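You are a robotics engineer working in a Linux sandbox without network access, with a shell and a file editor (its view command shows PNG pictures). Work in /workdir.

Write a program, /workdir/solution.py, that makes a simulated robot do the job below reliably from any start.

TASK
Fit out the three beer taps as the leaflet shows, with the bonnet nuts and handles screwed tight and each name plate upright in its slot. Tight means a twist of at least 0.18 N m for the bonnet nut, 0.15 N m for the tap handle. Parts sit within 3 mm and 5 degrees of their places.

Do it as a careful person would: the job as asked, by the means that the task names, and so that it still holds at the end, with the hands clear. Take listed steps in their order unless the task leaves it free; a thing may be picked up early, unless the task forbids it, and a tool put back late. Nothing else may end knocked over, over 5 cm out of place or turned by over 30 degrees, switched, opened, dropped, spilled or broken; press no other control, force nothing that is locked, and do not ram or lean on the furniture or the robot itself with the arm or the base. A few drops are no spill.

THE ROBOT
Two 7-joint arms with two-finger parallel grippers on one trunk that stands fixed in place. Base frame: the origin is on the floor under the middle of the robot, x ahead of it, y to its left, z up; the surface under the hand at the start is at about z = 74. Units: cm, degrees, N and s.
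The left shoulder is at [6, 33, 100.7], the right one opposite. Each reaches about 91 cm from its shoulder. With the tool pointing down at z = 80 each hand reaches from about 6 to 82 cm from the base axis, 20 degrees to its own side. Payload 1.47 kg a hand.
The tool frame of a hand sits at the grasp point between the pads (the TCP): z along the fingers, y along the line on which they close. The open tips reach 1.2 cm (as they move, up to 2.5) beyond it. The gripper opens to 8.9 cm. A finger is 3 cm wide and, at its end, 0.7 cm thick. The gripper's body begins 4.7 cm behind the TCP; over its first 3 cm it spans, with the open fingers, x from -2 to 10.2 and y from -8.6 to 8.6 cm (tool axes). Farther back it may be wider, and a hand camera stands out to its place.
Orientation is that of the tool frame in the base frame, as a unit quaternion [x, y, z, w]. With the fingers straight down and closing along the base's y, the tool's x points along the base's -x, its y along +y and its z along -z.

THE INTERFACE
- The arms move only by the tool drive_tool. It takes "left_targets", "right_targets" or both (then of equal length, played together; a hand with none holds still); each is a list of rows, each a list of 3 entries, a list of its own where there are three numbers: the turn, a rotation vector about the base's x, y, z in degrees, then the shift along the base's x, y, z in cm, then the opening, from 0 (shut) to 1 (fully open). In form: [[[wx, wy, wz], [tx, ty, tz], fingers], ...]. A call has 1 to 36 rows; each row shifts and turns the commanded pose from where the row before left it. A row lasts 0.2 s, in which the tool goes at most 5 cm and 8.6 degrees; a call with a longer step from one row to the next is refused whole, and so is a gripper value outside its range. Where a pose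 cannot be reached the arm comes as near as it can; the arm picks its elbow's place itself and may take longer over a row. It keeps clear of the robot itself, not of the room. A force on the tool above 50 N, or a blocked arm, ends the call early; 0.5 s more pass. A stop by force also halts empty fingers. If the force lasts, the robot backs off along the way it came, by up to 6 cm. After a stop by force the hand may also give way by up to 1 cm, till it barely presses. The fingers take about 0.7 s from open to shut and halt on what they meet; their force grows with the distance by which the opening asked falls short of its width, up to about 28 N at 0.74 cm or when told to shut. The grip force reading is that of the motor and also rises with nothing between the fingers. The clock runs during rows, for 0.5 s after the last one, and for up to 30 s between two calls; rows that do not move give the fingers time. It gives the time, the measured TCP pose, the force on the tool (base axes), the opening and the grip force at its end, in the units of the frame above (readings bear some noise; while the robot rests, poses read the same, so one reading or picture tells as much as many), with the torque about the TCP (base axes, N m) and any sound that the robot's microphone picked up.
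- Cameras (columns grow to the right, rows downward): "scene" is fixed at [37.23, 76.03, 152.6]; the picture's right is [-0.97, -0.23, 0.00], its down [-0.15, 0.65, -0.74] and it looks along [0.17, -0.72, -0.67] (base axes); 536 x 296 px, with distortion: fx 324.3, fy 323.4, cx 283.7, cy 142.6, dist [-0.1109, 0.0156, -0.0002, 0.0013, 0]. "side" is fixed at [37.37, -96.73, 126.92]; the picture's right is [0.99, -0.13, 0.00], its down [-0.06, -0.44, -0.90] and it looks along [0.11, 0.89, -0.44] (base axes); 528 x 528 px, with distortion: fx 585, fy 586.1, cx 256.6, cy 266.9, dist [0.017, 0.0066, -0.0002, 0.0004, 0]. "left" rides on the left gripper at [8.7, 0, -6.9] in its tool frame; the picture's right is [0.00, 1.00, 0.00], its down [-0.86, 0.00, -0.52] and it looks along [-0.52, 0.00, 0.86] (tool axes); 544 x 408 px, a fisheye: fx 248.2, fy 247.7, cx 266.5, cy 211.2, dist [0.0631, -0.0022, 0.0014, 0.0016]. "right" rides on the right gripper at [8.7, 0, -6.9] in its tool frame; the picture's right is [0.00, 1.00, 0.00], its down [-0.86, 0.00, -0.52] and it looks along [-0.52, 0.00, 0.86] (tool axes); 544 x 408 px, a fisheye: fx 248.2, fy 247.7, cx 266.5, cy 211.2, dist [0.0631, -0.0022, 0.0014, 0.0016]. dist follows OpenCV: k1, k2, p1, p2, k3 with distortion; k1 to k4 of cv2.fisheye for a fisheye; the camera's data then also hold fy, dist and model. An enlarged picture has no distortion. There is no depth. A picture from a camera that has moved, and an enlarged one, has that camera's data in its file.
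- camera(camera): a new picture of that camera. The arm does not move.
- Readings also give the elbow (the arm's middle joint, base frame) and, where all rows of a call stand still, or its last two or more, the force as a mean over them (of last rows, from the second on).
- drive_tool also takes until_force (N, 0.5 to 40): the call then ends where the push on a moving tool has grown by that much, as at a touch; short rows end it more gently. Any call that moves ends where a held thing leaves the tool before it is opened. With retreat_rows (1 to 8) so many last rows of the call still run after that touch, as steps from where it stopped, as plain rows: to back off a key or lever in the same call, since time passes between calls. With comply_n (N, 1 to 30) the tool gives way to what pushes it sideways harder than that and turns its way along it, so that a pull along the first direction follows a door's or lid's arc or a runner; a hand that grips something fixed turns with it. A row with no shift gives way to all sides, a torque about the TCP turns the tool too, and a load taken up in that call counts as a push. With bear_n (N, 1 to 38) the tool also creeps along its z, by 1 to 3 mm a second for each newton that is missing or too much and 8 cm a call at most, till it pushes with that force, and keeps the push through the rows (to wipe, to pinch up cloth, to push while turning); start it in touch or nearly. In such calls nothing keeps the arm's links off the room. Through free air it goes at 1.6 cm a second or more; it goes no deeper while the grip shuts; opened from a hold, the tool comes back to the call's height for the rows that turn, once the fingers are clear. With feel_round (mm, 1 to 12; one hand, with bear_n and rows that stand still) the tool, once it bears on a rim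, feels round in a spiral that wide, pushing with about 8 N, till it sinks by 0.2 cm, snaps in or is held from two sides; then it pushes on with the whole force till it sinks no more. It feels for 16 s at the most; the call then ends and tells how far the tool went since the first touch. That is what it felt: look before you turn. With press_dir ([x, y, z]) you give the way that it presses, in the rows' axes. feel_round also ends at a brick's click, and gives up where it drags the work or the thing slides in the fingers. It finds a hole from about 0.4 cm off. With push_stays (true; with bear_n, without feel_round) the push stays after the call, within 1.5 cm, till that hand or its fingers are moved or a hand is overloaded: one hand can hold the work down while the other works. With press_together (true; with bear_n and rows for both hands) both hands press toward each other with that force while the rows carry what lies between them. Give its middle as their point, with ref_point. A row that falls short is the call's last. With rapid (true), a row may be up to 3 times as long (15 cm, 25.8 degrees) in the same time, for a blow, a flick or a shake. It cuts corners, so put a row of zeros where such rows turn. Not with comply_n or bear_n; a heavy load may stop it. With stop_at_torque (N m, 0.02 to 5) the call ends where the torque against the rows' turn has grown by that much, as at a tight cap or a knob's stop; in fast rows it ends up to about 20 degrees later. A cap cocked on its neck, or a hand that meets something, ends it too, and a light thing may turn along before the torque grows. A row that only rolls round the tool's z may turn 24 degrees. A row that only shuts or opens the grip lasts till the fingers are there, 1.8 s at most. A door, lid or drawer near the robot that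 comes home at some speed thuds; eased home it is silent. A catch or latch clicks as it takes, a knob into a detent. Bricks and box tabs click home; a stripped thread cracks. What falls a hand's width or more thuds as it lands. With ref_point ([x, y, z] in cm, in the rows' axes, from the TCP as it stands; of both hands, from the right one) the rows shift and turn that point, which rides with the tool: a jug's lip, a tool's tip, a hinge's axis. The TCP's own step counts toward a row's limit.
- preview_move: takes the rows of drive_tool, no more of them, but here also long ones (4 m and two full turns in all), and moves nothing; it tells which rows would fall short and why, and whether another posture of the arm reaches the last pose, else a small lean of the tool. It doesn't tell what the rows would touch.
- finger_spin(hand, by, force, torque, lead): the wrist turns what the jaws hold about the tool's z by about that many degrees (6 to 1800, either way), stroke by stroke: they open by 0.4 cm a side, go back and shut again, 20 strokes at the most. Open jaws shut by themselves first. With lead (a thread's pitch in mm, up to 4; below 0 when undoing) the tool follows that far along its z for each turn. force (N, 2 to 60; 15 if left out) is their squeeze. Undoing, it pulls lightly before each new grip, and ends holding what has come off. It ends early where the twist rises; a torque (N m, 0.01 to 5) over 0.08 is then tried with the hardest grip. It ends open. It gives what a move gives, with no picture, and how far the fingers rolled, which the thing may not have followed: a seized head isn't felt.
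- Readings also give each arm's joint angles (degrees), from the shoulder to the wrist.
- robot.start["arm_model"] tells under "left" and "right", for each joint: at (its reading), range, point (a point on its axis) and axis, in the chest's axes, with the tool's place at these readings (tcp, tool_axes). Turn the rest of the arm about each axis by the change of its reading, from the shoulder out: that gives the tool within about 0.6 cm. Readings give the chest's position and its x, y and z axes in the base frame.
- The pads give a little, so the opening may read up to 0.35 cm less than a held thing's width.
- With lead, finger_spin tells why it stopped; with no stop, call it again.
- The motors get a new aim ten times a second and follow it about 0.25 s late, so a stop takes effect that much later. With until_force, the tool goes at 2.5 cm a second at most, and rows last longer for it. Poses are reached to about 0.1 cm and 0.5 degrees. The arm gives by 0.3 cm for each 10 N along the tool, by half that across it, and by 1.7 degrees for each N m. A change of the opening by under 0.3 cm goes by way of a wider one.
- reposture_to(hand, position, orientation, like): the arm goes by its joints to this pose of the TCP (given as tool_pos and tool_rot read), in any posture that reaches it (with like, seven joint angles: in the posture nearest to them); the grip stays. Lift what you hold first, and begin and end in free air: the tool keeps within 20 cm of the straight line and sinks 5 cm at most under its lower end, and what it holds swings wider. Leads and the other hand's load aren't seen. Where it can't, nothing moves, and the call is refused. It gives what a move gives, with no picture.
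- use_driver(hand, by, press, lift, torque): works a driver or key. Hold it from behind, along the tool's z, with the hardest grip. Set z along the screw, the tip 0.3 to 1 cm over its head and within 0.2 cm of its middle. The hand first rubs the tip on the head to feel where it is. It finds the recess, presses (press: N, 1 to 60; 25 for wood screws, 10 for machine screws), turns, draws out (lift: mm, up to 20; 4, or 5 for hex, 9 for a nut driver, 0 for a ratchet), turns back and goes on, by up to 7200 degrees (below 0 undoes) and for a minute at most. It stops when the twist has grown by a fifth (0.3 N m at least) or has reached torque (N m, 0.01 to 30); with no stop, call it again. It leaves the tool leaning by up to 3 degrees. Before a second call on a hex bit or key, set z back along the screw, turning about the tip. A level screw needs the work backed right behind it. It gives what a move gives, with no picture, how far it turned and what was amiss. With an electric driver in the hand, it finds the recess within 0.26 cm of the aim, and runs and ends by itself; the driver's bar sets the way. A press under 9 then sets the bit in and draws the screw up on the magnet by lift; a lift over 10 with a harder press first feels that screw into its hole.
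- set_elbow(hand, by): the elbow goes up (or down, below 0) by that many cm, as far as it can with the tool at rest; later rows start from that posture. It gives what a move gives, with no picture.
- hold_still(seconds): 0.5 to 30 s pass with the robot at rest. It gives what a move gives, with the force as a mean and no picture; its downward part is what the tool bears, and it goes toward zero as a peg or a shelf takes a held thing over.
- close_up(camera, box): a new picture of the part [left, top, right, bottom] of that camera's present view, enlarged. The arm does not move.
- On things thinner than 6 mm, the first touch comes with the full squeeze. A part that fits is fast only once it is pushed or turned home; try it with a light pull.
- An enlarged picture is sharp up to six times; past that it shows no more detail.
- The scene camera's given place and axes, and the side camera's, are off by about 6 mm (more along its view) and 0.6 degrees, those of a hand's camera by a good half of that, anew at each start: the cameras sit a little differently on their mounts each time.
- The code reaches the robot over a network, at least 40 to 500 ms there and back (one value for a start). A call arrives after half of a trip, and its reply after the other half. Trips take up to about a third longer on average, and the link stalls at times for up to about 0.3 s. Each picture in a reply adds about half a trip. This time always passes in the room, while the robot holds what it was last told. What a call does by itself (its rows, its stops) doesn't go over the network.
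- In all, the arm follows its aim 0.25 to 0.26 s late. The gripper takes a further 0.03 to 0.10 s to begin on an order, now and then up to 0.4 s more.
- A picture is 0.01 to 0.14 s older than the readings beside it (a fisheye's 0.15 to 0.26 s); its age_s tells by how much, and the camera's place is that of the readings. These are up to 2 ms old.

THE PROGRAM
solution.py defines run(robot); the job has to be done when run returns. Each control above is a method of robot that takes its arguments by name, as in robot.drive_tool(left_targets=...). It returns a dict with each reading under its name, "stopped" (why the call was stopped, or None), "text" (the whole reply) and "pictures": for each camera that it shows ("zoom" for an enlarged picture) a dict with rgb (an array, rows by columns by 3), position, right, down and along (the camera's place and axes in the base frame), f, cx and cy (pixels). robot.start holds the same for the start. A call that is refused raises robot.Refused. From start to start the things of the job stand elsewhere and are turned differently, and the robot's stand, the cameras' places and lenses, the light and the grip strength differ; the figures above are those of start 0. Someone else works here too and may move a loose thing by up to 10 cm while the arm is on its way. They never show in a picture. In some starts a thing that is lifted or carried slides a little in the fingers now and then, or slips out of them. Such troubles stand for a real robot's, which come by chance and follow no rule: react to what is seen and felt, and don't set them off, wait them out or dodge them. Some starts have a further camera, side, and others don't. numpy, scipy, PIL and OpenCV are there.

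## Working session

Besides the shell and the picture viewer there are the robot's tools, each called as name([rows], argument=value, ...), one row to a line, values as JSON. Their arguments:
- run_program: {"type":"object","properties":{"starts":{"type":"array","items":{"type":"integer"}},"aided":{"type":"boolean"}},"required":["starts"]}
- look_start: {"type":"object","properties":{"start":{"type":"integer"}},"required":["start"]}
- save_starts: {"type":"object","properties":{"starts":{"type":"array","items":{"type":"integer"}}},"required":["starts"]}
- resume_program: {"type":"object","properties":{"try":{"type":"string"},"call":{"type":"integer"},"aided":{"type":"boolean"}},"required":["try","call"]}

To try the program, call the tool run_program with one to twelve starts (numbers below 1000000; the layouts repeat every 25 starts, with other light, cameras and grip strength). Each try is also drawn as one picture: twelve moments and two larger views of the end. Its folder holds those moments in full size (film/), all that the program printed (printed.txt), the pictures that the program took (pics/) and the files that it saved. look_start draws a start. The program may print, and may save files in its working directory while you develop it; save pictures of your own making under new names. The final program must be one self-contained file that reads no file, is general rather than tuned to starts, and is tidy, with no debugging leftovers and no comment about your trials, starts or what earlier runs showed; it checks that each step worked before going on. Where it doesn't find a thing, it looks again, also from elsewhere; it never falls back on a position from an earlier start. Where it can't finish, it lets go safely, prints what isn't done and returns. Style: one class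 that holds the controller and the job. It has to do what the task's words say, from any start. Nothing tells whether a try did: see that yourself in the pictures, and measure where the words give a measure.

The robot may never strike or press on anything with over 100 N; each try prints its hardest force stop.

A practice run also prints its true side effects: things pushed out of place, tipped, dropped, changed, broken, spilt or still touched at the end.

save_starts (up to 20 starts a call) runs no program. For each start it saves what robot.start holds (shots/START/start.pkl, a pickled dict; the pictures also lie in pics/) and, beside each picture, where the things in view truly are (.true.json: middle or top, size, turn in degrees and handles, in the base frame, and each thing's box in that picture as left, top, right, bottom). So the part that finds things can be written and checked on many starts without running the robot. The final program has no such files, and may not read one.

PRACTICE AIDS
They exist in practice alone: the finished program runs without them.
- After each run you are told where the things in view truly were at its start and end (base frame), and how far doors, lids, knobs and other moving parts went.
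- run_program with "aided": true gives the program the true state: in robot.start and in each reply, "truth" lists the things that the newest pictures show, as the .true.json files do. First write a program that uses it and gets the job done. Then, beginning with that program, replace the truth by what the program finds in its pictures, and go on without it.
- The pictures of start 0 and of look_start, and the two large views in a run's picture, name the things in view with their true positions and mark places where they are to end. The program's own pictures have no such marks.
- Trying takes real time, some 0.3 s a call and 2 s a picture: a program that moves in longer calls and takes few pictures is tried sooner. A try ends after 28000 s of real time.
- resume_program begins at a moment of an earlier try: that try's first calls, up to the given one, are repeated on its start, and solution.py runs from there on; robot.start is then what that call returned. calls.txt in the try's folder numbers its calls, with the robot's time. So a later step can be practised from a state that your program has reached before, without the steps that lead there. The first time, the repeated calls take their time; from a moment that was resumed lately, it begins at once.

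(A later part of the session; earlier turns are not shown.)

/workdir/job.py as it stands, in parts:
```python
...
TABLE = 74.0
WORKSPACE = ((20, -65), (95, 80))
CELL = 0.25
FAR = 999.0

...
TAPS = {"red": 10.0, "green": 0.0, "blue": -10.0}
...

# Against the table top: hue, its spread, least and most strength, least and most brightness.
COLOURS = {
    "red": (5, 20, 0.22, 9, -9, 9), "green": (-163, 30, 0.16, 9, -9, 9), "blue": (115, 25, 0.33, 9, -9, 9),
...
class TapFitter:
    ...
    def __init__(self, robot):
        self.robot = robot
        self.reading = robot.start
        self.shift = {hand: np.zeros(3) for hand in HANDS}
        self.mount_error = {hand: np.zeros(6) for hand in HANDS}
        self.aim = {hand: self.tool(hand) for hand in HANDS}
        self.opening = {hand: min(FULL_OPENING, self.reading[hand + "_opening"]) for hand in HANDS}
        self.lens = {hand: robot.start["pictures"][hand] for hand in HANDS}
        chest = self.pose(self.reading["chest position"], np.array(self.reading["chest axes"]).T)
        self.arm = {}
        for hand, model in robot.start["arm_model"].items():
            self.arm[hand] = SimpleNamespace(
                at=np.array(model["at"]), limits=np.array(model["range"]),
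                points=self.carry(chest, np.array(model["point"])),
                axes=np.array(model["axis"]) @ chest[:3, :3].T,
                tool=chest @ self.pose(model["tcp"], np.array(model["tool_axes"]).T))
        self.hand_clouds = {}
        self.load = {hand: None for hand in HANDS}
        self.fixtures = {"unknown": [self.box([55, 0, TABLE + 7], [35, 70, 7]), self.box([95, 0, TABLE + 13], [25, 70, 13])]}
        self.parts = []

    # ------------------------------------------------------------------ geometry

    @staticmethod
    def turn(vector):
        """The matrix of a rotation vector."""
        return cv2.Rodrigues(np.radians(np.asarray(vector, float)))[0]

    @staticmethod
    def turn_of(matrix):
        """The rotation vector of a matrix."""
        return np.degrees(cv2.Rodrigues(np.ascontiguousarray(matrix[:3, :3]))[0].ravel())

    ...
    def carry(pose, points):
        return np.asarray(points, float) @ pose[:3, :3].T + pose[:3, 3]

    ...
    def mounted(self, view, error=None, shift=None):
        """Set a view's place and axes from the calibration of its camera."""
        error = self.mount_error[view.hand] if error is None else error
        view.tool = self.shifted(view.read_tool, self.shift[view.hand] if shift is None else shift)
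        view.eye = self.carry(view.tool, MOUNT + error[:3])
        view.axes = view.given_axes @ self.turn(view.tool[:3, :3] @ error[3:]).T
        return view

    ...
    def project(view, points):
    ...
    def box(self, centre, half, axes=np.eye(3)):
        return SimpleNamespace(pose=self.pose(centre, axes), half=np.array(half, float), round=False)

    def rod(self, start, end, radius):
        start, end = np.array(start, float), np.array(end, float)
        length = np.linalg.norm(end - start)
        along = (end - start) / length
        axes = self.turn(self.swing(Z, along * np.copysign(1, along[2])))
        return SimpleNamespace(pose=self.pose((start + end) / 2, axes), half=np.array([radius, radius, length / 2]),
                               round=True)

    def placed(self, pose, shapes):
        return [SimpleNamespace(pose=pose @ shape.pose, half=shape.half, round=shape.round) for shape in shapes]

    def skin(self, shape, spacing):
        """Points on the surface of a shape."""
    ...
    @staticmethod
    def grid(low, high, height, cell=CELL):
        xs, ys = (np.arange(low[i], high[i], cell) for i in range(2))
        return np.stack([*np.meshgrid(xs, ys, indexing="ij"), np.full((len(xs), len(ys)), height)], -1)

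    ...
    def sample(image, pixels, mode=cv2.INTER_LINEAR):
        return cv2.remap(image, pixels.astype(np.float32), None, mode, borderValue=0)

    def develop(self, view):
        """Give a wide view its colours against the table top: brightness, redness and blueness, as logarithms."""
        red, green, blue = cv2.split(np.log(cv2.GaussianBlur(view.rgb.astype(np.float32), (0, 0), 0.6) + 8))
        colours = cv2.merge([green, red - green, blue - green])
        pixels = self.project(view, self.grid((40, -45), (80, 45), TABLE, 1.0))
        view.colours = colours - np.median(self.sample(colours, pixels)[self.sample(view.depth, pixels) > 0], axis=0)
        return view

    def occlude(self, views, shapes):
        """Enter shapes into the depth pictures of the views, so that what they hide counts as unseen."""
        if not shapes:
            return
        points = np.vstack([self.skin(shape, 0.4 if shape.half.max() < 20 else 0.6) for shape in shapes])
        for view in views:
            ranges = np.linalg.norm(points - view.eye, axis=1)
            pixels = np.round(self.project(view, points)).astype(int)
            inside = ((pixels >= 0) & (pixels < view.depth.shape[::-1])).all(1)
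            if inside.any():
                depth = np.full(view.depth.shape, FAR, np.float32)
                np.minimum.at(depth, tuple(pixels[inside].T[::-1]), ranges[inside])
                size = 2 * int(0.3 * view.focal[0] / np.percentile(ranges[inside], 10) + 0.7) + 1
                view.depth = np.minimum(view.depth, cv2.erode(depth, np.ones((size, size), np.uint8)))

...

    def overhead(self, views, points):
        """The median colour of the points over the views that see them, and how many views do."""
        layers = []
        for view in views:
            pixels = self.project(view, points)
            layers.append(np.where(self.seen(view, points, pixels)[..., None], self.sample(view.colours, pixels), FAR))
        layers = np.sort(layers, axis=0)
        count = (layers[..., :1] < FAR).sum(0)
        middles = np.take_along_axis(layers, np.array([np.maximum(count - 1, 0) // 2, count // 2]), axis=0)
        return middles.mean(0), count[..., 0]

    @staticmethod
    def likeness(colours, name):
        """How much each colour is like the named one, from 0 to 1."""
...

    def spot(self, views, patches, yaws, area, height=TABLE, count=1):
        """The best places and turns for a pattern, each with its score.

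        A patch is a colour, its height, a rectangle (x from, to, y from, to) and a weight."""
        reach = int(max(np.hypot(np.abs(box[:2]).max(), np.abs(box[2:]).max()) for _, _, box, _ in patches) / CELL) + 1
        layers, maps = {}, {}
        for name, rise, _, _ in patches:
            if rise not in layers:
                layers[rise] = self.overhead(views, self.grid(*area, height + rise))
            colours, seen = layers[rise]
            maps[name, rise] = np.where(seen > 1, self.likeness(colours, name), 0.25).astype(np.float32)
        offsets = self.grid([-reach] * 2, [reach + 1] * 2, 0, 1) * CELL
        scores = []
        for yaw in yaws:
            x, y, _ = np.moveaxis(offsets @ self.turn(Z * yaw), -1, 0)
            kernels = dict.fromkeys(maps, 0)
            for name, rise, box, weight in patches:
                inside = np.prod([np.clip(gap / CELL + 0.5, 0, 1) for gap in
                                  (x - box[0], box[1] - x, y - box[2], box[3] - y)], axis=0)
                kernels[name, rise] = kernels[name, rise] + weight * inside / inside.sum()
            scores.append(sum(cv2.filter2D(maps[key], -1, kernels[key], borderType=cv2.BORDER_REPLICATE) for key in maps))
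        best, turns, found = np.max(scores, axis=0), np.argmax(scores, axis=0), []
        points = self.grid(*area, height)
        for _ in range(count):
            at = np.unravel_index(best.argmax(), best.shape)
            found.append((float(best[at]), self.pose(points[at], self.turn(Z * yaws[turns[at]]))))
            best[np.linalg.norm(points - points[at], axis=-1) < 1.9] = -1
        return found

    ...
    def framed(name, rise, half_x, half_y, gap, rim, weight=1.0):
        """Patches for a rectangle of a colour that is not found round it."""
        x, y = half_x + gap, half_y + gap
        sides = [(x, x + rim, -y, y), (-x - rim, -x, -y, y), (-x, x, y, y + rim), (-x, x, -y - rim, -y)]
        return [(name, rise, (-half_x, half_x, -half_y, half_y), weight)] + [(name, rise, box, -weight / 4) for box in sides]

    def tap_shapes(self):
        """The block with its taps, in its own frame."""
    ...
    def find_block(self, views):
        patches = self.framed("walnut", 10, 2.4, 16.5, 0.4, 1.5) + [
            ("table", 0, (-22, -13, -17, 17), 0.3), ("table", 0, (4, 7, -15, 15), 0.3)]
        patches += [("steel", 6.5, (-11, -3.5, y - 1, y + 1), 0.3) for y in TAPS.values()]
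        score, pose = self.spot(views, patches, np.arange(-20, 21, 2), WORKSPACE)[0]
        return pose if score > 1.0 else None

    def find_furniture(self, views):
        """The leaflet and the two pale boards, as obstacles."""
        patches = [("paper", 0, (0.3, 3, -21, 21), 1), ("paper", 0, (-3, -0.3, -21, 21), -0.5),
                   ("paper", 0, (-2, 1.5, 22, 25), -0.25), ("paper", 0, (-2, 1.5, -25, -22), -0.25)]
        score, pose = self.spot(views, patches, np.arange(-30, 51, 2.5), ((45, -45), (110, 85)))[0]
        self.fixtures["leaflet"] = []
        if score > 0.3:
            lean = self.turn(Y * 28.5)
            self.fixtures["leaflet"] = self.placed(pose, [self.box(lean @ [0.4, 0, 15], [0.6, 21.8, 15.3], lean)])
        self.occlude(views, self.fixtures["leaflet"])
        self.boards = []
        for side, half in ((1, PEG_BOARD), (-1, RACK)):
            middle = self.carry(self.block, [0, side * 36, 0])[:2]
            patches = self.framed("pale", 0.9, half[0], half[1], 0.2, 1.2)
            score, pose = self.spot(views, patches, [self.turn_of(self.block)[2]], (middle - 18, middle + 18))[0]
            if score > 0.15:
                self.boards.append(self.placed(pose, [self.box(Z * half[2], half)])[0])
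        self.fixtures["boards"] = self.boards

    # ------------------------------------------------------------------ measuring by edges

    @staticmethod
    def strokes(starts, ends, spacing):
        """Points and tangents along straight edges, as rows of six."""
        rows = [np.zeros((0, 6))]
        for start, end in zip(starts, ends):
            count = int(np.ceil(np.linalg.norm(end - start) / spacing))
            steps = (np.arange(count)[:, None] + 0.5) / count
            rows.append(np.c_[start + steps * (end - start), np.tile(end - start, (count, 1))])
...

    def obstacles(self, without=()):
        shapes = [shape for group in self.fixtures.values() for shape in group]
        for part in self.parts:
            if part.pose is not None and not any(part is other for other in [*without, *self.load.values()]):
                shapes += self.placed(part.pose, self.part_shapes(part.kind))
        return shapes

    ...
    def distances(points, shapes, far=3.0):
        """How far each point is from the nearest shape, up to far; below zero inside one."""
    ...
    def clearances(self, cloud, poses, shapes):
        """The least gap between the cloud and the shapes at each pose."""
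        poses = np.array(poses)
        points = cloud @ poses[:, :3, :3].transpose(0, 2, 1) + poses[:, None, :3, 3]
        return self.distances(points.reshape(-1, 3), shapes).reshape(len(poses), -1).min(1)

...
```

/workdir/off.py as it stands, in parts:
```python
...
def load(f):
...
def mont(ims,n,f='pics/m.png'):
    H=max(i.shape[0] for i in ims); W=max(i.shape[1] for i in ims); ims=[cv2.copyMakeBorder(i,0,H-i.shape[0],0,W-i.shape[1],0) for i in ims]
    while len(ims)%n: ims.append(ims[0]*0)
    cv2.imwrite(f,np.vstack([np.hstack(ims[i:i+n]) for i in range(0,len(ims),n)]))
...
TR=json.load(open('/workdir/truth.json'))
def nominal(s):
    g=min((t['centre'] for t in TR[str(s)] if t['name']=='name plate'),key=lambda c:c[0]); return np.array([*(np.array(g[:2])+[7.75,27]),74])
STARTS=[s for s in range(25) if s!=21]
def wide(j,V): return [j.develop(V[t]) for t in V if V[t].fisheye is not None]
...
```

View /workdir/pics/m.png

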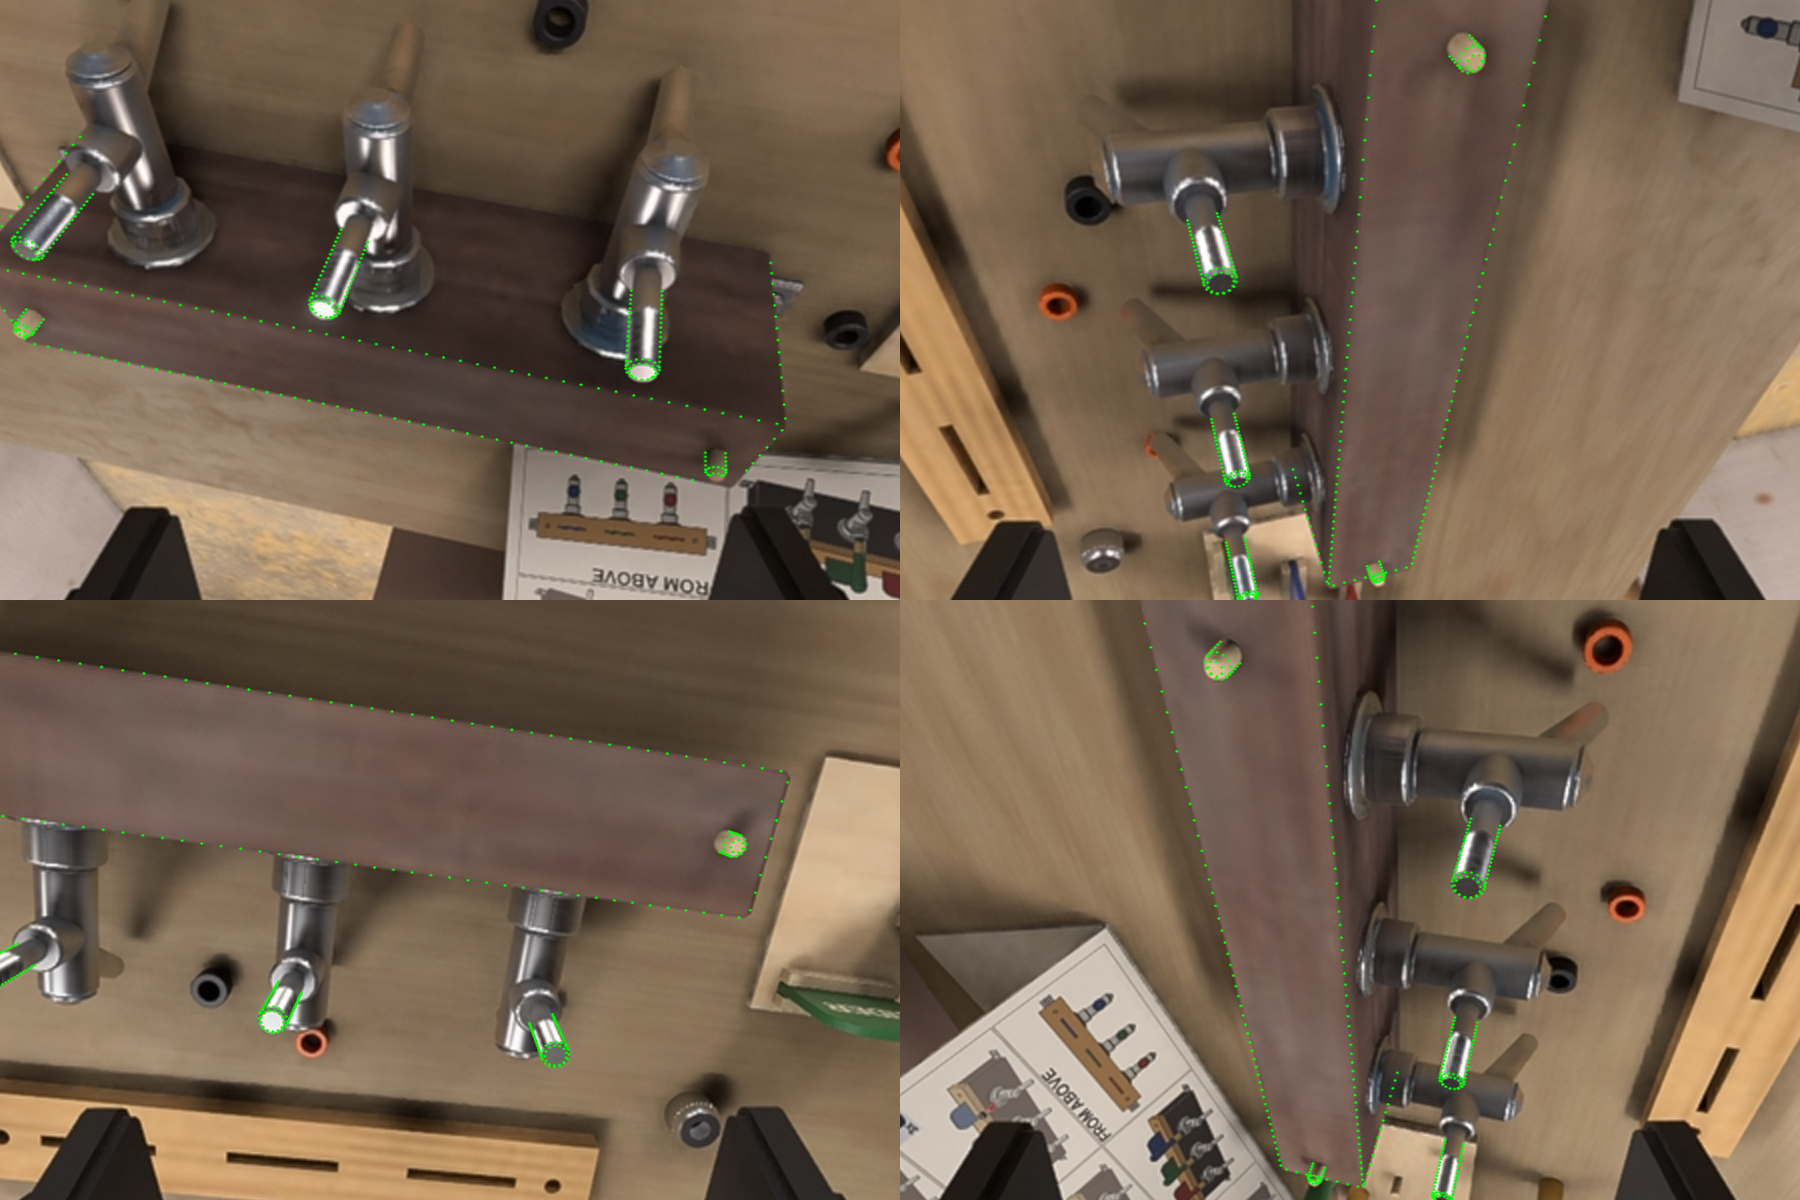

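```bash
cd /workdir && python3 - <<'E'
s=open('job.py').read()
s=s.replace('''    def occlude(self, views, shapes):
        """Enter shapes into the depth pictures of the views, so that what they hide counts as unseen."""''','''    def occlude(self, views, shapes, blank=False):
        """Enter shapes into the views' depth pictures, so that what they hide (with blank, all their pixels) is unseen."""''')
s=s.replace("np.minimum.at(depth, tuple(pixels[inside].T[::-1]), ranges[inside])","np.minimum.at(depth, tuple(pixels[inside].T[::-1]), 0 if blank else ranges[inside])")
s=s.replace('''    def spot(self, views, patches, yaws, area, height=TABLE, count=1):''','''    def grounded(self, points):
        """The points moved up or down onto the table or a board on it."""
        points = np.array(points, float)
        points[..., 2] = TABLE
        for board in self.fixtures.get("boards", []):
            local = self.carry(np.linalg.inv(board.pose), points)
            points[(np.abs(local[..., :2]) < board.half[:2]).all(-1), 2] = board.pose[2, 3] + board.half[2]
        return points

    def spot(self, views, patches, yaws, area, count=1):''')
s=s.replace('''        layers, maps = {}, {}
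        for name, rise, _, _ in patches:
            if rise not in layers:
                layers[rise] = self.overhead(views, self.grid(*area, height + rise))
            colours, seen = layers[rise]
            maps[name, rise] = np.where(seen > 1, self.likeness(colours, name), 0.25).astype(np.float32)
''','''        points, layers, maps = self.grounded(self.grid(*area, TABLE)), {}, {}
        for name, rise, _, _ in patches:
            if rise not in layers:
                layers[rise] = self.overhead(views, points + Z * rise)
            colours, seen = layers[rise]
            maps[name, rise] = np.where(seen > (len(views) > 2), self.likeness(colours, name), 0.2).astype(np.float32)
''')
s=s.replace('''        points = self.grid(*area, height)
        for _ in range(count):''','''        for _ in range(count):''')
s=s.replace("        self.boards = []\n","        boards = []\n").replace("self.boards.append(","boards.append(").replace('self.fixtures["boards"] = self.boards','self.fixtures["boards"] = boards')
s=s.replace('''    # ------------------------------------------------------------------ measuring by edges
''','''    def part_shapes(self, kind):
        """A part in its own frame, whose origin is the middle of its foot."""
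        if kind in BOXES:
            return [self.box(Z * BOXES[kind][2], BOXES[kind])]
        if kind == "handle":
            return [self.rod(Z * 0, Z * 4.5, 1.05), self.rod(Z * 4.5, Z * 9.5, 1.4)]
        radius, height = np.max(PROFILES[kind], axis=0)
        return [self.rod(Z * 0, Z * height, radius)]

    def part_cloud(self, kind, pose):
        return np.vstack([self.skin(shape, 0.6) for shape in self.placed(pose, self.part_shapes(kind))])

    def patterns(self, part):
        """For each way in which a part may rest: its patches, the turns to try and its pose in the pattern."""
        if part.kind == "rail":
            return [(self.framed("oak", 1.6, 2.4, 17.1, 0.5, 1.0), np.arange(-90, 90, 3), np.eye(4))]
        if part.kind == "plate":
            upright = [(part.colour, rise, (-0.25, 0.25, -2.8, 2.8), 0.4) for rise in (1.2, 2, 4.7)]
            upright += [(part.colour, rise, (-0.25, 0.25, side - 0.5, side + 0.5), -0.2) for rise in (2, 4.7) for side in (-4, 4)]
            return [(upright, np.arange(-15, 16, 5), self.pose(Z * -0.3)),
                    (self.framed(part.colour, 0.5, 2.6, 2.6, 0.7, 1.0), np.arange(0, 90, 6),
                     self.pose([-3, 0, 0.25], self.turn(Y * 90)))]
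        if part.kind == "handle":
            standing = [(part.colour, rise, (-0.6, 0.6, -0.6, 0.6), 0.25) for rise in (3, 5.5, 8.5)]
            lying = [(part.colour, 1.3, (3, 9, -0.6, 0.6), 0.7), ("brass", 1.0, (0.2, 1.6, -0.5, 0.5), 0.3)]
            return [(standing + [("brass", 0.9, (-0.5, 0.5, -0.5, 0.5), 0.25)], [0], np.eye(4)),
                    (lying, np.arange(0, 360, 6), self.pose(Z * 0.95, self.turn(Y * 86.5)))]
        radius, height = np.max(PROFILES[part.kind], axis=0)
        return [(self.framed(part.colour, 0.7 * height, 0.7 * radius, 0.7 * radius, 0.5 * radius + 0.3, 0.6), [0], np.eye(4))]

    def candidates(self, views, part, area, count=1):
        """Likely poses of a part on the table, each with its score, the best first."""
        found = [(score, pose @ rest) for patches, yaws, rest in self.patterns(part)
                 for score, pose in self.spot(views, patches, yaws, area, count + 2)]
        middle = self.part_shapes(part.kind)[-1].pose[:3, 3]
        shapes = [shape for shape in self.obstacles(without=[part]) if shape.half[:2].min() < 5]
        free = self.distances(np.array([self.carry(pose, middle) + Z * 0.2 for _, pose in found]), shapes) > 0.4 * (part.kind != "plate")
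        return sorted([pair for pair, ok in zip(found, free) if ok], key=lambda pair: -pair[0])[:count]

    def find_parts(self, views, area):
        """Look for each part whose place is not known."""
        self.occlude(views, [shape for part in self.parts if part.pose is not None
                             for shape in self.placed(part.pose, self.part_shapes(part.kind))], blank=True)
        for part in self.parts:
            if part.pose is None:
                alike = [other for other in self.parts if (other.kind, other.colour) == (part.kind, part.colour) and other.pose is None]
                for other, (score, pose) in zip(alike, self.candidates(views, part, area, len(alike))):
                    other.score = score
                    if score > 0.3:
                        other.pose = pose
                        self.occlude(views, self.placed(pose, self.part_shapes(part.kind)), blank=True)

    # ------------------------------------------------------------------ measuring by edges
''')
s=s.replace('''        self.parts = []
''','''        kinds = [(kind, colour) for kind in ("plate", "handle") for colour in TAPS] + [("rail", "oak")]
        kinds += [("washer", "orange"), ("nut", "steel"), ("collar", "black")] * 3
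        self.parts = [SimpleNamespace(kind=kind, colour=colour, pose=None) for kind, colour in kinds]
''')
s=s.replace('''
# Against the table top''','''
# Half sizes of the flat parts, and radius and height along the profile of the turned ones.
BOXES = {"rail": np.array([2.7, 17.4, 0.8]), "plate": np.array([0.25, 3.0, 3.0])}
PROFILES = {
    "washer": [(0.52, 0), (0.84, 0), (0.84, 0.8), (0.52, 0.8), (0.52, 0)],
    "collar": [(0.55, 0), (0.92, 0), (0.92, 1.1), (0.55, 1.1), (0.55, 0)],
    "nut": [(1.0, 0), (1.35, 0), (1.35, 1.7), (1.1, 2.0), (0.55, 2.0), (0.55, 1.0)],
    "handle": [(0.5, 0), (0.95, 0), (0.95, 1.8), (0.85, 1.8), (1.4, 8.3), (0.9, 9.5), (0, 9.5)]}

# Against the table top''')
open('job.py','w').write(s)
E
cat >> off.py <<'E'
def prepared(s):
    j,V,D=load(s); j.block,j.mount_error,j.shift=pickle.load(open('/workdir/cal.pkl','rb'))[s]
    for v in V.values(): j.mounted(v)
    W=wide(j,V); j.fixtures={'taps':j.placed(j.block,j.tap_shapes())}; j.occlude(W,j.fixtures['taps']); j.find_furniture(W)
    return j,V,W
NAME={'rail':'slotted oak rail','plate':'name plate','handle':'tap handle','washer':'ball washer','nut':'bonnet nut','collar':'lever collar'}
def centre(j,p): return j.carry(p.pose,Z*(BOXES[p.kind][2] if p.kind in BOXES else np.max(PROFILES[p.kind],0)[1]/2))
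E
cat > t9.py <<'E'
from off import *
import sys
out={}
for s in [int(a) for a in sys.argv[1:]] or STARTS:
    j,V,W=prepared(s); t0=time.time(); b=j.block[:2,3]
    j.find_parts(W,(b+[-34,-57],b+[28,57])); msg=[]; lo={}
    for p in j.parts:
        if p.pose is None: msg.append(f'MISS {p.kind} {p.colour} {p.score:.2f}'); continue
        c=centre(j,p); t=min((t for t in TR[str(s)] if t['name']==NAME[p.kind]),key=lambda t:np.linalg.norm(t['centre']-c)); e=np.linalg.norm(t['centre']-c)
        lo[p.kind]=min(lo.get(p.kind,9),p.score)
        if e>.55: msg.append(f'{p.kind} {p.colour} {p.score:.2f} err {c-t["centre"]} at {c[:2]-b}')
    print(s,f'{time.time()-t0:.0f}s',' '.join(f'{k[0]}{v:.2f}' for k,v in lo.items()),*msg,flush=True); out[s]=(j.parts,j.fixtures)
if len(sys.argv)==1: pickle.dump(out,open('parts.pkl','wb'))
E
python3 t9.py
```

```text
0 34s p1.20 h0.95 r0.87 w0.99 n0.87 c0.90 handle blue 0.95 err [-0.18 -0.53  0.05] at [-15.    28.25]
1 36s p1.19 h0.77 r0.86 w0.99 n0.96 c0.95
2 36s p1.20 h0.95 r0.90 w1.00 n0.94 c0.84 handle green 0.99 err [ 0.4   3.84 -3.46] at [-15.75  43.22]
3 30s p1.20 h0.89 r0.89 w1.00 n0.97 c0.69 collar black 0.69 err [21.66  3.18  0.05] at [26.5  14.75]
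4 32s p1.20 h0.97 r0.89 w1.00 n0.98 c0.96
5 37s p1.20 h0.86 r0.92 w0.95 n0.92 c0.93 nut steel 0.92 err [15.73  3.17  0.  ] at [ -0.5 -18.5]
6 39s p1.19 h0.94 r0.87 w1.00 n0.88 c0.88
7 34s p1.19 h0.85 r0.80 w1.00 n0.94 c0.97 handle red 0.85 err [ 0.23 -0.06  0.94] at [-2.25 44.74] handle green 0.88 err [-0.52 -0.36  0.05] at [-9.5   6.25]
8 31s p1.19 h0.82 r0.87 w1.00 n0.98 c0.81
9 35s p1.19 h0.88 r0.89 w1.00 n0.90 c0.88 handle blue 0.94 err [ 0.17 -0.56  0.05] at [-24.75  29.5 ] nut steel 0.90 err [ 8.52 -0.91  0.  ] at [  0.   -18.25]
10 31s p1.15 h0.98 r0.73 w1.00 n0.99 c0.79 handle red 0.99 err [ 0.36  0.25 -0.86] at [-6.42 30.07] handle blue 0.99 err [-0.46 -0.48  0.04] at [ 4.26 49.03] rail oak 0.73 err [-0.82  0.33  0.  ] at [-7.5   6.25]
11 31s p1.19 h0.88 r0.89 w1.00 n0.98 c0.67 collar black 0.67 err [  8.33 -11.29   0.05] at [-3.25  9.25]
12 31s p1.20 h0.95 r0.89 w1.00 n0.97 c0.93
13 31s p1.18 h0.96 r0.84 w0.96 n0.97 c0.86
14 29s p1.15 h0.94 r0.89 w0.99 n0.96 c0.95 handle green 0.96 err [-0.56 -0.33  0.05] at [-7.25 18.25]
15 33s p1.19 h0.80 r0.94 w1.00 n0.92 c0.95 handle green 0.80 err [-0.56  0.65  0.05] at [10. -7.]
Still running in the background as job /tmp/bash_jobs.1000/b61060a67896 (pid 3459).
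```

```bash
cd /workdir && sleep 200; tail -8 /tmp/bash_jobs.1000/b61060a67896/stdout; python3 - <<'E'
s=open('job.py').read()
s=s.replace("def grid(low, high, height, cell=CELL):","def grid(low, high, height, cell):").replace("CELL = 0.25\n","")
s=s.replace("def spot(self, views, patches, yaws, area, count=1):","def spot(self, views, patches, yaws, area, count=1, cell=0.5):")
s=s.replace("self.grounded(self.grid(*area, TABLE))","self.grounded(self.grid(*area, TABLE, cell))").replace("CELL","cell")
s=s.replace("self.spot(views, patches, yaws, area, count + 2)]","self.spot(views, patches, yaws, area, count + 3, 0.5 if part.colour in (*TAPS, \"oak\") else 0.3)]")
s=s.replace('''        layers = np.sort(layers, axis=0)
        count = (layers[..., :1] < FAR).sum(0)
        middles = np.take_along_axis(layers, np.array([np.maximum(count - 1, 0) // 2, count // 2]), axis=0)
        return middles.mean(0), count[..., 0]
''','''        layers = np.sort(np.stack(layers, -1))
        count = (layers[..., :1, :] < FAR).sum(-1, keepdims=True)
        middles = np.take_along_axis(layers, np.concatenate([np.maximum(count - 1, 0) // 2, count // 2], -1), -1)
        return middles.mean(-1), count[..., 0, 0]
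''')
s=s.replace('''        middle = self.part_shapes(part.kind)[-1].pose[:3, 3]
        shapes = [shape for shape in self.obstacles(without=[part]) if shape.half[:2].min() < 5]
        free = self.distances(np.array([self.carry(pose, middle) + Z * 0.2 for _, pose in found]), shapes) > 0.4 * (part.kind != "plate")
        return sorted([pair for pair, ok in zip(found, free) if ok], key=lambda pair: -pair[0])[:count]
''','''        shapes = self.fixtures["taps"] + self.fixtures["leaflet"]
        free = self.clearances(self.part_cloud(part.kind, np.eye(4)), [pose for _, pose in found], shapes) > -0.9
        free &= self.distances(np.array([pose[:3, 3] + Z * 0.3 for _, pose in found]), shapes) > 0.6
        return sorted([pair for pair, ok in zip(found, free) if ok], key=lambda pair: -pair[0])[:count]
''')
s=s.replace('''[self.box(lean @ [0.4, 0, 15], [0.6, 21.8, 15.3], lean)])''','''[self.box(lean @ [0.4, 0, 15], [0.6, 21.8, 15.3], lean),
                                                          self.box([13, 0, 1], [11, 21.8, 1])])''')
open('job.py','w').write(s)
E
cat > t10.py <<'E'
from off import *
j,V,W=prepared(2); b=j.block[:2,3]
print([t for t in TR['2'] if t['name']=='tap handle'])
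ims=[]
for t,v in V.items():
    if v.fisheye is None: continue
    P=np.array([[*(b+[-16.1,39.4]),z] for z in(74,78,83)]); u=j.project(v,P); print(t,j.seen(v,P,u),end='; ')
    im=cv2.copyMakeBorder(v.rgb[...,::-1],300,300,300,300,0); x,y=np.clip(u[1],-200,600).astype(int)+300; im=cv2.resize(im[y-50:y+50,x-50:x+50],(250,250)); cv2.putText(im,t,(3,14),0,.5,(0,255,255)); ims.append(im)
mont(ims,5)
E
python3 t10.py
```

```text
16 31s p1.19 h0.92 r0.86 w1.00 n0.79 c0.64 nut steel 0.79 err [-10.31  10.13   0.  ] at [ -0.25 -18.5 ] collar black 0.64 err [-7.71 -9.97  0.05] at [ -3.25 -13.  ]
17 33s p1.20 h0.92 r0.90 w1.00 n0.91 c0.94 nut steel 0.91 err [-6.07  6.26  0.  ] at [ -0.25 -18.25] collar black 0.94 err [-14.37 -22.44   0.05] at [-9.25 -5.75]
18 30s p1.19 h0.97 r0.80 w1.00 n0.95 c0.73 handle blue 0.97 err [-0.24 -0.56  0.05] at [-13.25  38.25] rail oak 0.80 err [-0.59  0.29  0.  ] at [-7.  5.] collar black 0.73 err [ 26.76 -43.01   0.95] at [  0.75 -35.  ]
19 31s p1.20 h0.94 r0.93 w1.00 n0.98 c0.84
20 32s p1.20 h0.92 r0.85 w0.99 n0.92 c0.96 handle blue 0.92 err [-0.07 -0.63  0.05] at [-26.75  17.75] nut steel 0.92 err [10.03 -1.68  0.  ] at [ -0.25 -18.5 ]
22 32s p1.20 h0.85 r0.88 w0.91 n0.93 c0.84 nut steel 0.94 err [10.53 24.17  0.  ] at [-0.25 18.5 ]
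23 31s p1.19 h0.90 r0.84 w0.99 n0.93 c0.91 nut steel 0.93 err [ -5.45 -13.27   0.  ] at [ -0.25 -18.5 ]
24 29s p1.19 h0.92 r0.89 w1.00 n0.92 c0.97 nut steel 0.92 err [10.29 -5.23  0.  ] at [ -0.25 -18.75]
[{'name': 'tap handle', 'centre': [41.4, 36.4, 78.7], 'size': [2.8, 2.8, 9.5], 'yaw': -78.0, 'tilt': 0, 'foot_top_z': [74.0, 83.5], 'box': [190, 243, 203, 285]}, {'name': 'tap handle', 'centre': [43.5, 50.5, 78.7], 'size': [2.8, 2.8, 9.5], 'yaw': -1.0, 'tilt': 0, 'foot_top_z': [74.0, 83.5], 'box': [191, 231, 203, 244]}, {'name': 'tap handle', 'centre': [30.6, 35.6, 78.7], 'size': [2.8, 2.8, 9.5], 'yaw': -108.0, 'tilt': 0, 'foot_top_z': [74.0, 83.5], 'box': [143, 246, 155, 289]}]
ls [ True  True  True]; rs [False False False]; r0 [False False False]; l1 [ True  True  True]; l3 [False False False]; l2 [ True  True  True]; l0 [ True  True  True]; r2 [False False False]; r3 [ True False False]; r1 [False False False]; 
```

View /workdir/pics/m.png

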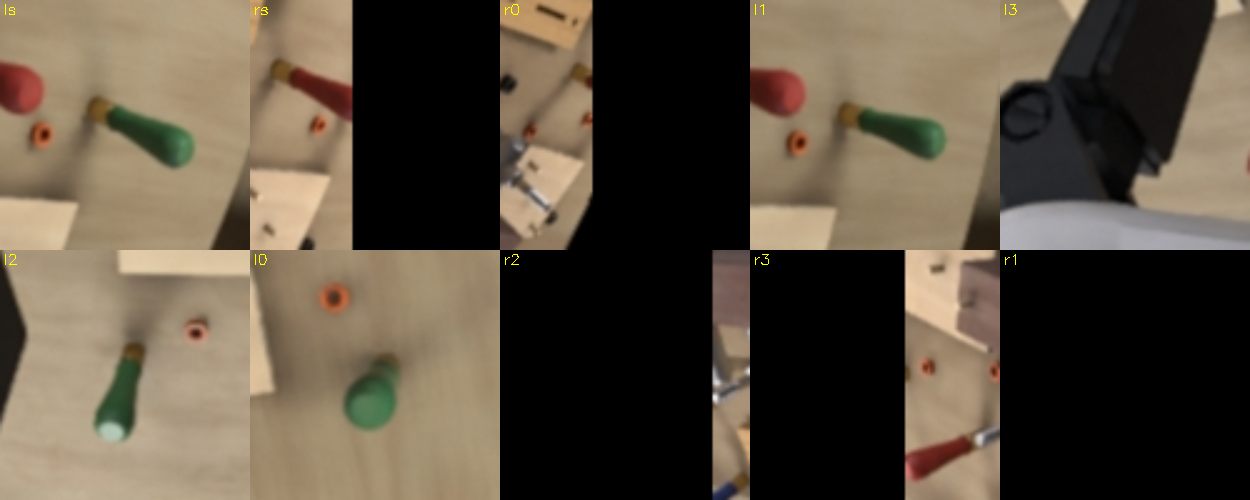

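```bash
cd /workdir && python3 - <<'E'
s=open('job.py').read()
a=s.index("    def overhead(self, views, points):"); b=s.index("    @staticmethod\n    def likeness")
s=s[:a]+'''    def overhead(self, views, points, name):
        """How much the points look like the named colour, on average over the views that see them."""
        total, count = 0.06, 0.3
        for view in views:
            if name not in view.maps:
                view.maps[name] = self.likeness(view.colours, name).astype(np.float32)
            pixels = self.project(view, points)
            seen = self.seen(view, points, pixels)
            total, count = total + seen * self.sample(view.maps[name], pixels), count + seen
        return (total / count).astype(np.float32)

'''+s[b:]
a=s.index("        points, layers, maps = self.grounded"); b=s.index("        offsets = self.grid([-reach]")
s=s[:a]+'''        points = self.grounded(self.grid(*area, TABLE, cell))
        maps = {(name, rise): self.overhead(views, points + Z * rise, name) for name, rise in {patch[:2] for patch in patches}}
'''+s[b:]
s=s.replace('''pixels) > 0], axis=0)
        return view''','''pixels) > 0], axis=0)
        view.maps = {}
        return view''')
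s=s.replace("return pose if score > 1.0 else None","return pose if score > 0.6 else None")
open('job.py','w').write(s)
E
cat > t8.py <<'E'
from off import *
for s in STARTS:
    j,V,D=load(s); W=wide(j,V); b=nominal(s); t0=time.time()
    sp=j.spot; sc=[]
    def spot(*a,**k):
        r=sp(*a,**k); sc.append((round(r[0][0],2),*np.round(r[0][1][:2,3]-b[:2],2).tolist(),round(j.turn_of(r[0][1])[2]))); return r
    j.spot=spot
    j.block=j.find_block(W); j.block=j.pose(b); j.occlude(W,j.placed(j.block,j.tap_shapes())); j.find_furniture(W)
    print(s,*sc,f'{time.time()-t0:.1f}')
E
python3 t8.py > t8.txt & python3 t9.py; cat t8.txt
```

```text
0 10s p1.02 h0.75 r0.72 w0.74 n0.77 c0.66 handle green 0.83 err [-0.08 -0.08 -0.85] at [ 3. 30.]
1 9s p1.01 h0.70 r0.71 w0.88 n0.68 c0.69
2 9s p1.06 h0.83 r0.76 w0.77 n0.70 c0.66
3 9s p1.05 h0.80 r0.78 w0.68 n0.83 c0.57 collar black 0.57 err [ 13.36 -28.77   0.95] at [  0.8 -35.1]
4 9s p0.98 h0.74 r0.76 w0.77 n0.73 c0.71
0 (1.69, -0.25, 0.0, 0) (0.83, 11.75, 28.0, 15) (0.63, -3.0, 32.0, 0) (0.4, -3.0, -32.0, 0) 2.3
1 (1.71, -0.25, 0.0, 0) (0.83, 9.25, 22.5, 13) (0.75, -3.0, 32.0, 0) (0.34, -2.5, -32.0, 0) 2.1
2 (1.59, -0.25, 0.0, 0) (0.83, 12.75, 33.5, 13) (0.64, -3.0, 32.5, 0) (0.42, -3.0, -32.0, 0) 2.2
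3 (1.57, -0.25, 0.5, 2) (0.86, 12.75, 34.0, 15) (0.66, -3.0, 32.0, 0) (0.37, -3.0, -31.5, 0) 2.3
4 (1.63, -0.25, 0.0, 0) (0.8, 11.75, 30.0, 15) (0.42, -3.0, 32.5, 0) (0.38, -2.5, -32.0, 0) 2.2
5 (1.76, -0.25, 0.0, 0) (0.85, 10.25, 29.0, 7) (0.69, -3.0, 31.5, 0) (0.39, -3.0, -31.5, 0) 2.1
6 (1.79, -0.25, 0.0, 0) (0.78, 8.75, 29.0, 15) (0.72, -3.0, 32.0, 0) (0.43, -3.0, -32.0, 0) 2.2
7 (1.41, -0.25, 0.0, 0) (0.74, 7.25, 25.5, 7) (0.72, -3.0, 32.0, 0) (0.45, -3.0, -32.0, 0) 2.2
8 (1.5, -0.25, 0.0, 0) (0.79, 8.75, 25.0, 2) (0.39, -3.0, 32.0, 0) (0.38, -2.5, -31.5, 0) 2.2
9 (1.53, -0.25, 0.0, 0) (0.78, 5.75, 34.0, 5) (0.68, -2.5, 32.5, 0) (0.42, -3.0, -32.0, 0) 2.1
10 (1.75, -0.25, 0.5, 2) (0.83, 12.25, 20.5, 15) (0.45, -2.5, 32.0, 0) (0.34, -3.0, -32.0, 0) 2.2
11 (1.68, -0.25, 0.0, 0) (0.86, 11.75, 29.5, 15) (0.74, -3.0, 32.0, 0) (0.42, -3.0, -32.0, 0) 2.1
12 (1.62, -0.25, 0.0, 0) (0.81, 10.25, 24.0, 10) (0.4, -3.0, 32.0, 0) (0.39, -2.5, -32.0, 0) 2.2
13 (1.58, -0.25, 0.0, 0) (0.84, 12.75, 27.5, 15) (0.72, -3.0, 32.5, 0) (0.44, -3.0, -32.0, 0) 2.1
14 (1.77, -0.25, 0.0, 0) (0.85, 8.75, 21.5, 5) (0.57, -3.0, 32.0, 0) (0.4, -3.0, -32.0, 0) 2.1
15 (1.79, -0.25, 0.0, 0) (0.8, 12.75, 32.0, 13) (0.72, -2.5, 32.0, 0) (0.41, -2.5, -32.0, 0) 2.1
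16 (1.69, 0.25, 0.5, 0) (0.7, 9.75, 34.5, 7) (0.67, -2.5, 32.5, 0) (0.41, -2.5, -32.0, 0) 2.1
17 (1.52, -0.25, 0.0, -2) (0.81, 12.25, 33.0, 13) (0.51, -2.5, 32.0, 0) (0.4, -3.0, -32.0, 0) 2.2
18 (1.76, 0.25, 0.0, 0) (0.83, 10.75, 23.5, 5) (0.58, -3.0, 31.5, 0) (0.35, -3.0, -32.0, 0) 2.1
19 (1.77, -0.25, 0.0, 0) (0.84, 11.25, 29.5, 7) (0.6, -2.5, 32.0, 0) (0.39, -3.0, -32.0, 0) 2.1
20 (1.58, -0.25, 0.0, 0) (0.72, 10.75, 27.5, 13) (0.49, -2.5, 32.5, 0) (0.4, -3.0, -32.0, 0) 2.3
22 (1.58, -0.25, 0.0, 0) (0.85, 12.75, 23.0, 15) (0.61, -3.0, 32.0, 0) (0.41, -3.0, -32.0, 0) 2.2
23 (1.44, -0.25, 0.5, 0) (0.76, 9.75, 34.0, 13) (0.53, -2.5, 32.5, 0) (0.37, -3.0, -32.0, 0) 2.2
24 (1.83, -0.25, 0.0, 0) (0.79, 4.25, 33.0, 5) (0.69, -3.0, 32.0, 0) (0.4, -3.0, -32.0, 0) 2.2Traceback (most recent call last):
  File "/workdir/t9.py", line 8, in <module>
    if p.pose is None: msg.append(f'MISS {p.kind} {p.colour} {p.score:.2f}'); continue
                                                              ^^^^^^^
AttributeError: 'types.SimpleNamespace' object has no attribute 'score'
```

```bash
cd /workdir && python3 - <<'E'
s=open('job.py').read()
s=s.replace("def spot(self, views, patches, yaws, area, count=1, cell=0.5):","def spot(self, views, patches, yaws, area, count=1, cell=0.5, keep_off=()):")
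s=s.replace('''        for _ in range(count):
            at =''','''        best[self.distances(points.reshape(-1, 3) + Z * 0.3, keep_off).reshape(best.shape) < 0.7] = -1
        for _ in range(count):
            at =''')
a=s.index("        found = [(score, pose @ rest) for patches"); b=s.index("    def find_parts")
s=s[:a]+'''        cell = 0.3 if part.kind in RINGS else 0.5
        taken = self.obstacles(without=[part], skip=("boards", "rack") if part.kind == "plate" else ("boards",))
        found = [(score, pose @ rest) for patches, yaws, rest in self.patterns(part)
                 for score, pose in self.spot(views, patches, yaws, area, count, cell, taken)]
        return sorted(found, key=lambda pair: -pair[0])[:count]

'''+s[b:]
s=s.replace('''    def obstacles(self, without=()):
        shapes = [shape for group in self.fixtures.values() for shape in group]''','''    def obstacles(self, without=(), skip=()):
        shapes = [shape for name, group in self.fixtures.items() if name not in skip for shape in group]''')
s=s.replace("# Half sizes of the flat",'RINGS = ("washer", "nut", "collar")\n\n# Half sizes of the flat')
s=s.replace("return pose if score > 0.6 else None","return pose if score > 1.0 else None")
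s=s.replace('''                        self.occlude(views, self.placed(pose, self.part_shapes(part.kind)), blank=True)
''','''                        if part.kind == "plate" and pose[2, 2] > 0.9:
                            self.fixtures.setdefault("rack", []).extend(self.placed(pose, [self.box(Z * 0.7, [0.8, 3.6, 0.7])]))
                        self.occlude(views, self.placed(pose, self.part_shapes(part.kind)), blank=True)
''')
open('job.py','w').write(s)
E
python3 t9.py
```

```text
0 10s p1.02 h0.75 r0.72 w0.74 n0.77 c0.66 handle green 0.83 err [-0.08 -0.08 -0.85] at [ 3. 30.]
1 10s p1.01 h0.74 r0.71 w0.88 n0.68 c0.69 handle blue 0.74 err [ 0.68  0.37 -0.06] at [ 4.79 21.84]
2 10s p1.06 h0.83 r0.76 w0.77 n0.70 c0.66
3 9s p1.05 h0.80 r0.78 w0.68 n0.83 c0.57 collar black 0.57 err [ 13.36 -28.77   0.95] at [  0.8 -35.1]
4 9s p0.98 h0.74 r0.76 w0.77 n0.73 c0.71
5 10s p0.98 h0.82 r0.74 w0.83 n0.60 c0.72
6 11s p1.07 h0.82 r0.71 w0.75 n0.67 c0.62 collar black 0.62 err [ 29.7  -52.57   0.05] at [  9.2 -19.8]
7 10s p1.03 h0.78 r0.68 w0.80 n0.75 c0.71 handle red 0.80 err [-0.01 -0.09  0.94] at [-2.5  44.72]
8 10s p1.07 h0.74 r0.75 w0.73 n0.76 c0.61
9 10s p1.08 h0.78 r0.76 w0.72 n0.69 c0.70
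10 11s p0.78 h0.81 r0.63 w0.86 n0.82 c0.72 handle red 0.81 err [ 0.12 -0.6  -0.86] at [-6.66 29.21]
11 14s p1.04 h0.81 r0.74 w0.81 n0.82 c0.52
12 14s p1.07 h0.80 r0.76 w0.78 n0.71 c0.65
13 17s p1.01 h0.81 r0.76 w0.70 n0.77 c0.62 collar black 0.62 err [21.15 -9.97  0.05] at [7.4 3.3]
14 17s p0.86 h0.79 r0.77 w0.87 n0.60 c0.72
15 14s p1.07 h0.82 r0.75 w0.76 n0.69 c0.66
16 15s p1.05 h0.85 r0.74 w0.76 n0.60 c0.47 collar black 0.47 err [22.44 16.53  0.05] at [26.9 13.5]
17 13s p1.08 h0.80 r0.75 w0.81 n0.39 c0.65
18 12s p0.98 h0.83 r0.69 w0.88 n0.58 c0.55 rail oak 0.69 err [-0.59  0.29  0.  ] at [-7.  5.]
19 14s p1.02 h0.78 r0.73 w0.68 n0.67 c0.62
20 16s p1.07 h0.80 r0.70 w0.78 n0.57 c0.69 nut steel 0.57 err [-0.72  0.22  0.  ] at [-7.9 -4.2]
22 13s p1.05 h0.75 r0.74 w0.75 n0.58 c0.66
23 15s p0.99 h0.81 r0.74 w0.77 n0.51 c0.63
24 13s p0.90 h0.82 r0.75 w0.80 n0.56 c0.72 nut steel 0.56 err [18.84 23.72  0.  ] at [ 8.3 10.2]
```

```bash
cd /workdir && cat > t10.py <<'E'
from off import *
for s in range(25):
    c={k:sum(t['name']==n for t in TR[str(s)]) for k,n in NAME.items()}
    if sum(c.values())!=16: print(s,c)
ims=[]
for s,p,miss in((3,(.8,-35.1),0),(3,(-12.56,-6.33),1),(6,(9.2,-19.8),0),(13,(7.4,3.3),0),(16,(26.9,13.5),0),(16,(4.46,-3.03),1),(24,(8.3,10.2),0),(17,(-10.05,-5.5),1)):
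    j,V,D=load(s); b=nominal(s)[:2]
    print(s,[(t['name'][:3],np.round(np.array(t['centre'][:2])-b,1).tolist()) for t in TR[str(s)] if t['name'] in('lever collar','bonnet nut')])
    for t in('l1','l3','r1','r3','r2','lc'):
        v=V[t]; u=j.project(v,[*(b+p),74.6]); im=cv2.copyMakeBorder(v.rgb[...,::-1],300,300,300,300,0); x,y=np.clip(u,-200,600).astype(int)+300; h=30 if t!='lc' else 60; im=cv2.resize(im[y-h:y+h,x-h:x+h],(130,130)); cv2.putText(im,f'{s}{t}',(3,14),0,.4,(0,255,255)); ims.append(im)
mont(ims,12)
E
python3 t10.py
```

```text
3 [('lev', [-12.6, -6.3]), ('lev', [-12.5, 13.1]), ('bon', [-15.8, -24.4]), ('bon', [-6.9, -42.4]), ('bon', [-28.4, -15.7]), ('lev', [4.8, 11.6])]
3 [('lev', [-12.6, -6.3]), ('lev', [-12.5, 13.1]), ('bon', [-15.8, -24.4]), ('bon', [-6.9, -42.4]), ('bon', [-28.4, -15.7]), ('lev', [4.8, 11.6])]
6 [('lev', [-15.4, 43.6]), ('lev', [-20.5, 32.8]), ('lev', [-11.9, 50.1]), ('bon', [11.7, -20.8]), ('bon', [-12.0, -19.9]), ('bon', [19.7, -24.4])]
13 [('lev', [-26.8, 44.0]), ('lev', [-13.8, 13.3]), ('lev', [-13.8, 35.0]), ('bon', [9.7, -40.1]), ('bon', [9.7, 2.2]), ('bon', [-11.9, -35.9])]
16 [('lev', [4.5, -3.0]), ('lev', [-11.6, 41.7]), ('lev', [-15.4, 1.5]), ('bon', [-15.8, -36.0]), ('bon', [-9.9, -6.5]), ('bon', [10.0, -28.6])]
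16 [('lev', [4.5, -3.0]), ('lev', [-11.6, 41.7]), ('lev', [-15.4, 1.5]), ('bon', [-15.8, -36.0]), ('bon', [-9.9, -6.5]), ('bon', [10.0, -28.6])]
24 [('lev', [-15.6, 23.6]), ('lev', [-13.4, 44.0]), ('lev', [-19.2, 18.1]), ('bon', [12.3, -30.4]), ('bon', [-10.6, -13.5]), ('bon', [-17.2, -45.5])]
17 [('lev', [-13.0, 42.8]), ('lev', [-31.2, 19.9]), ('bon', [5.8, -24.5]), ('bon', [-10.0, -5.5]), ('bon', [-5.5, -50.4]), ('lev', [5.0, 16.7])]
```

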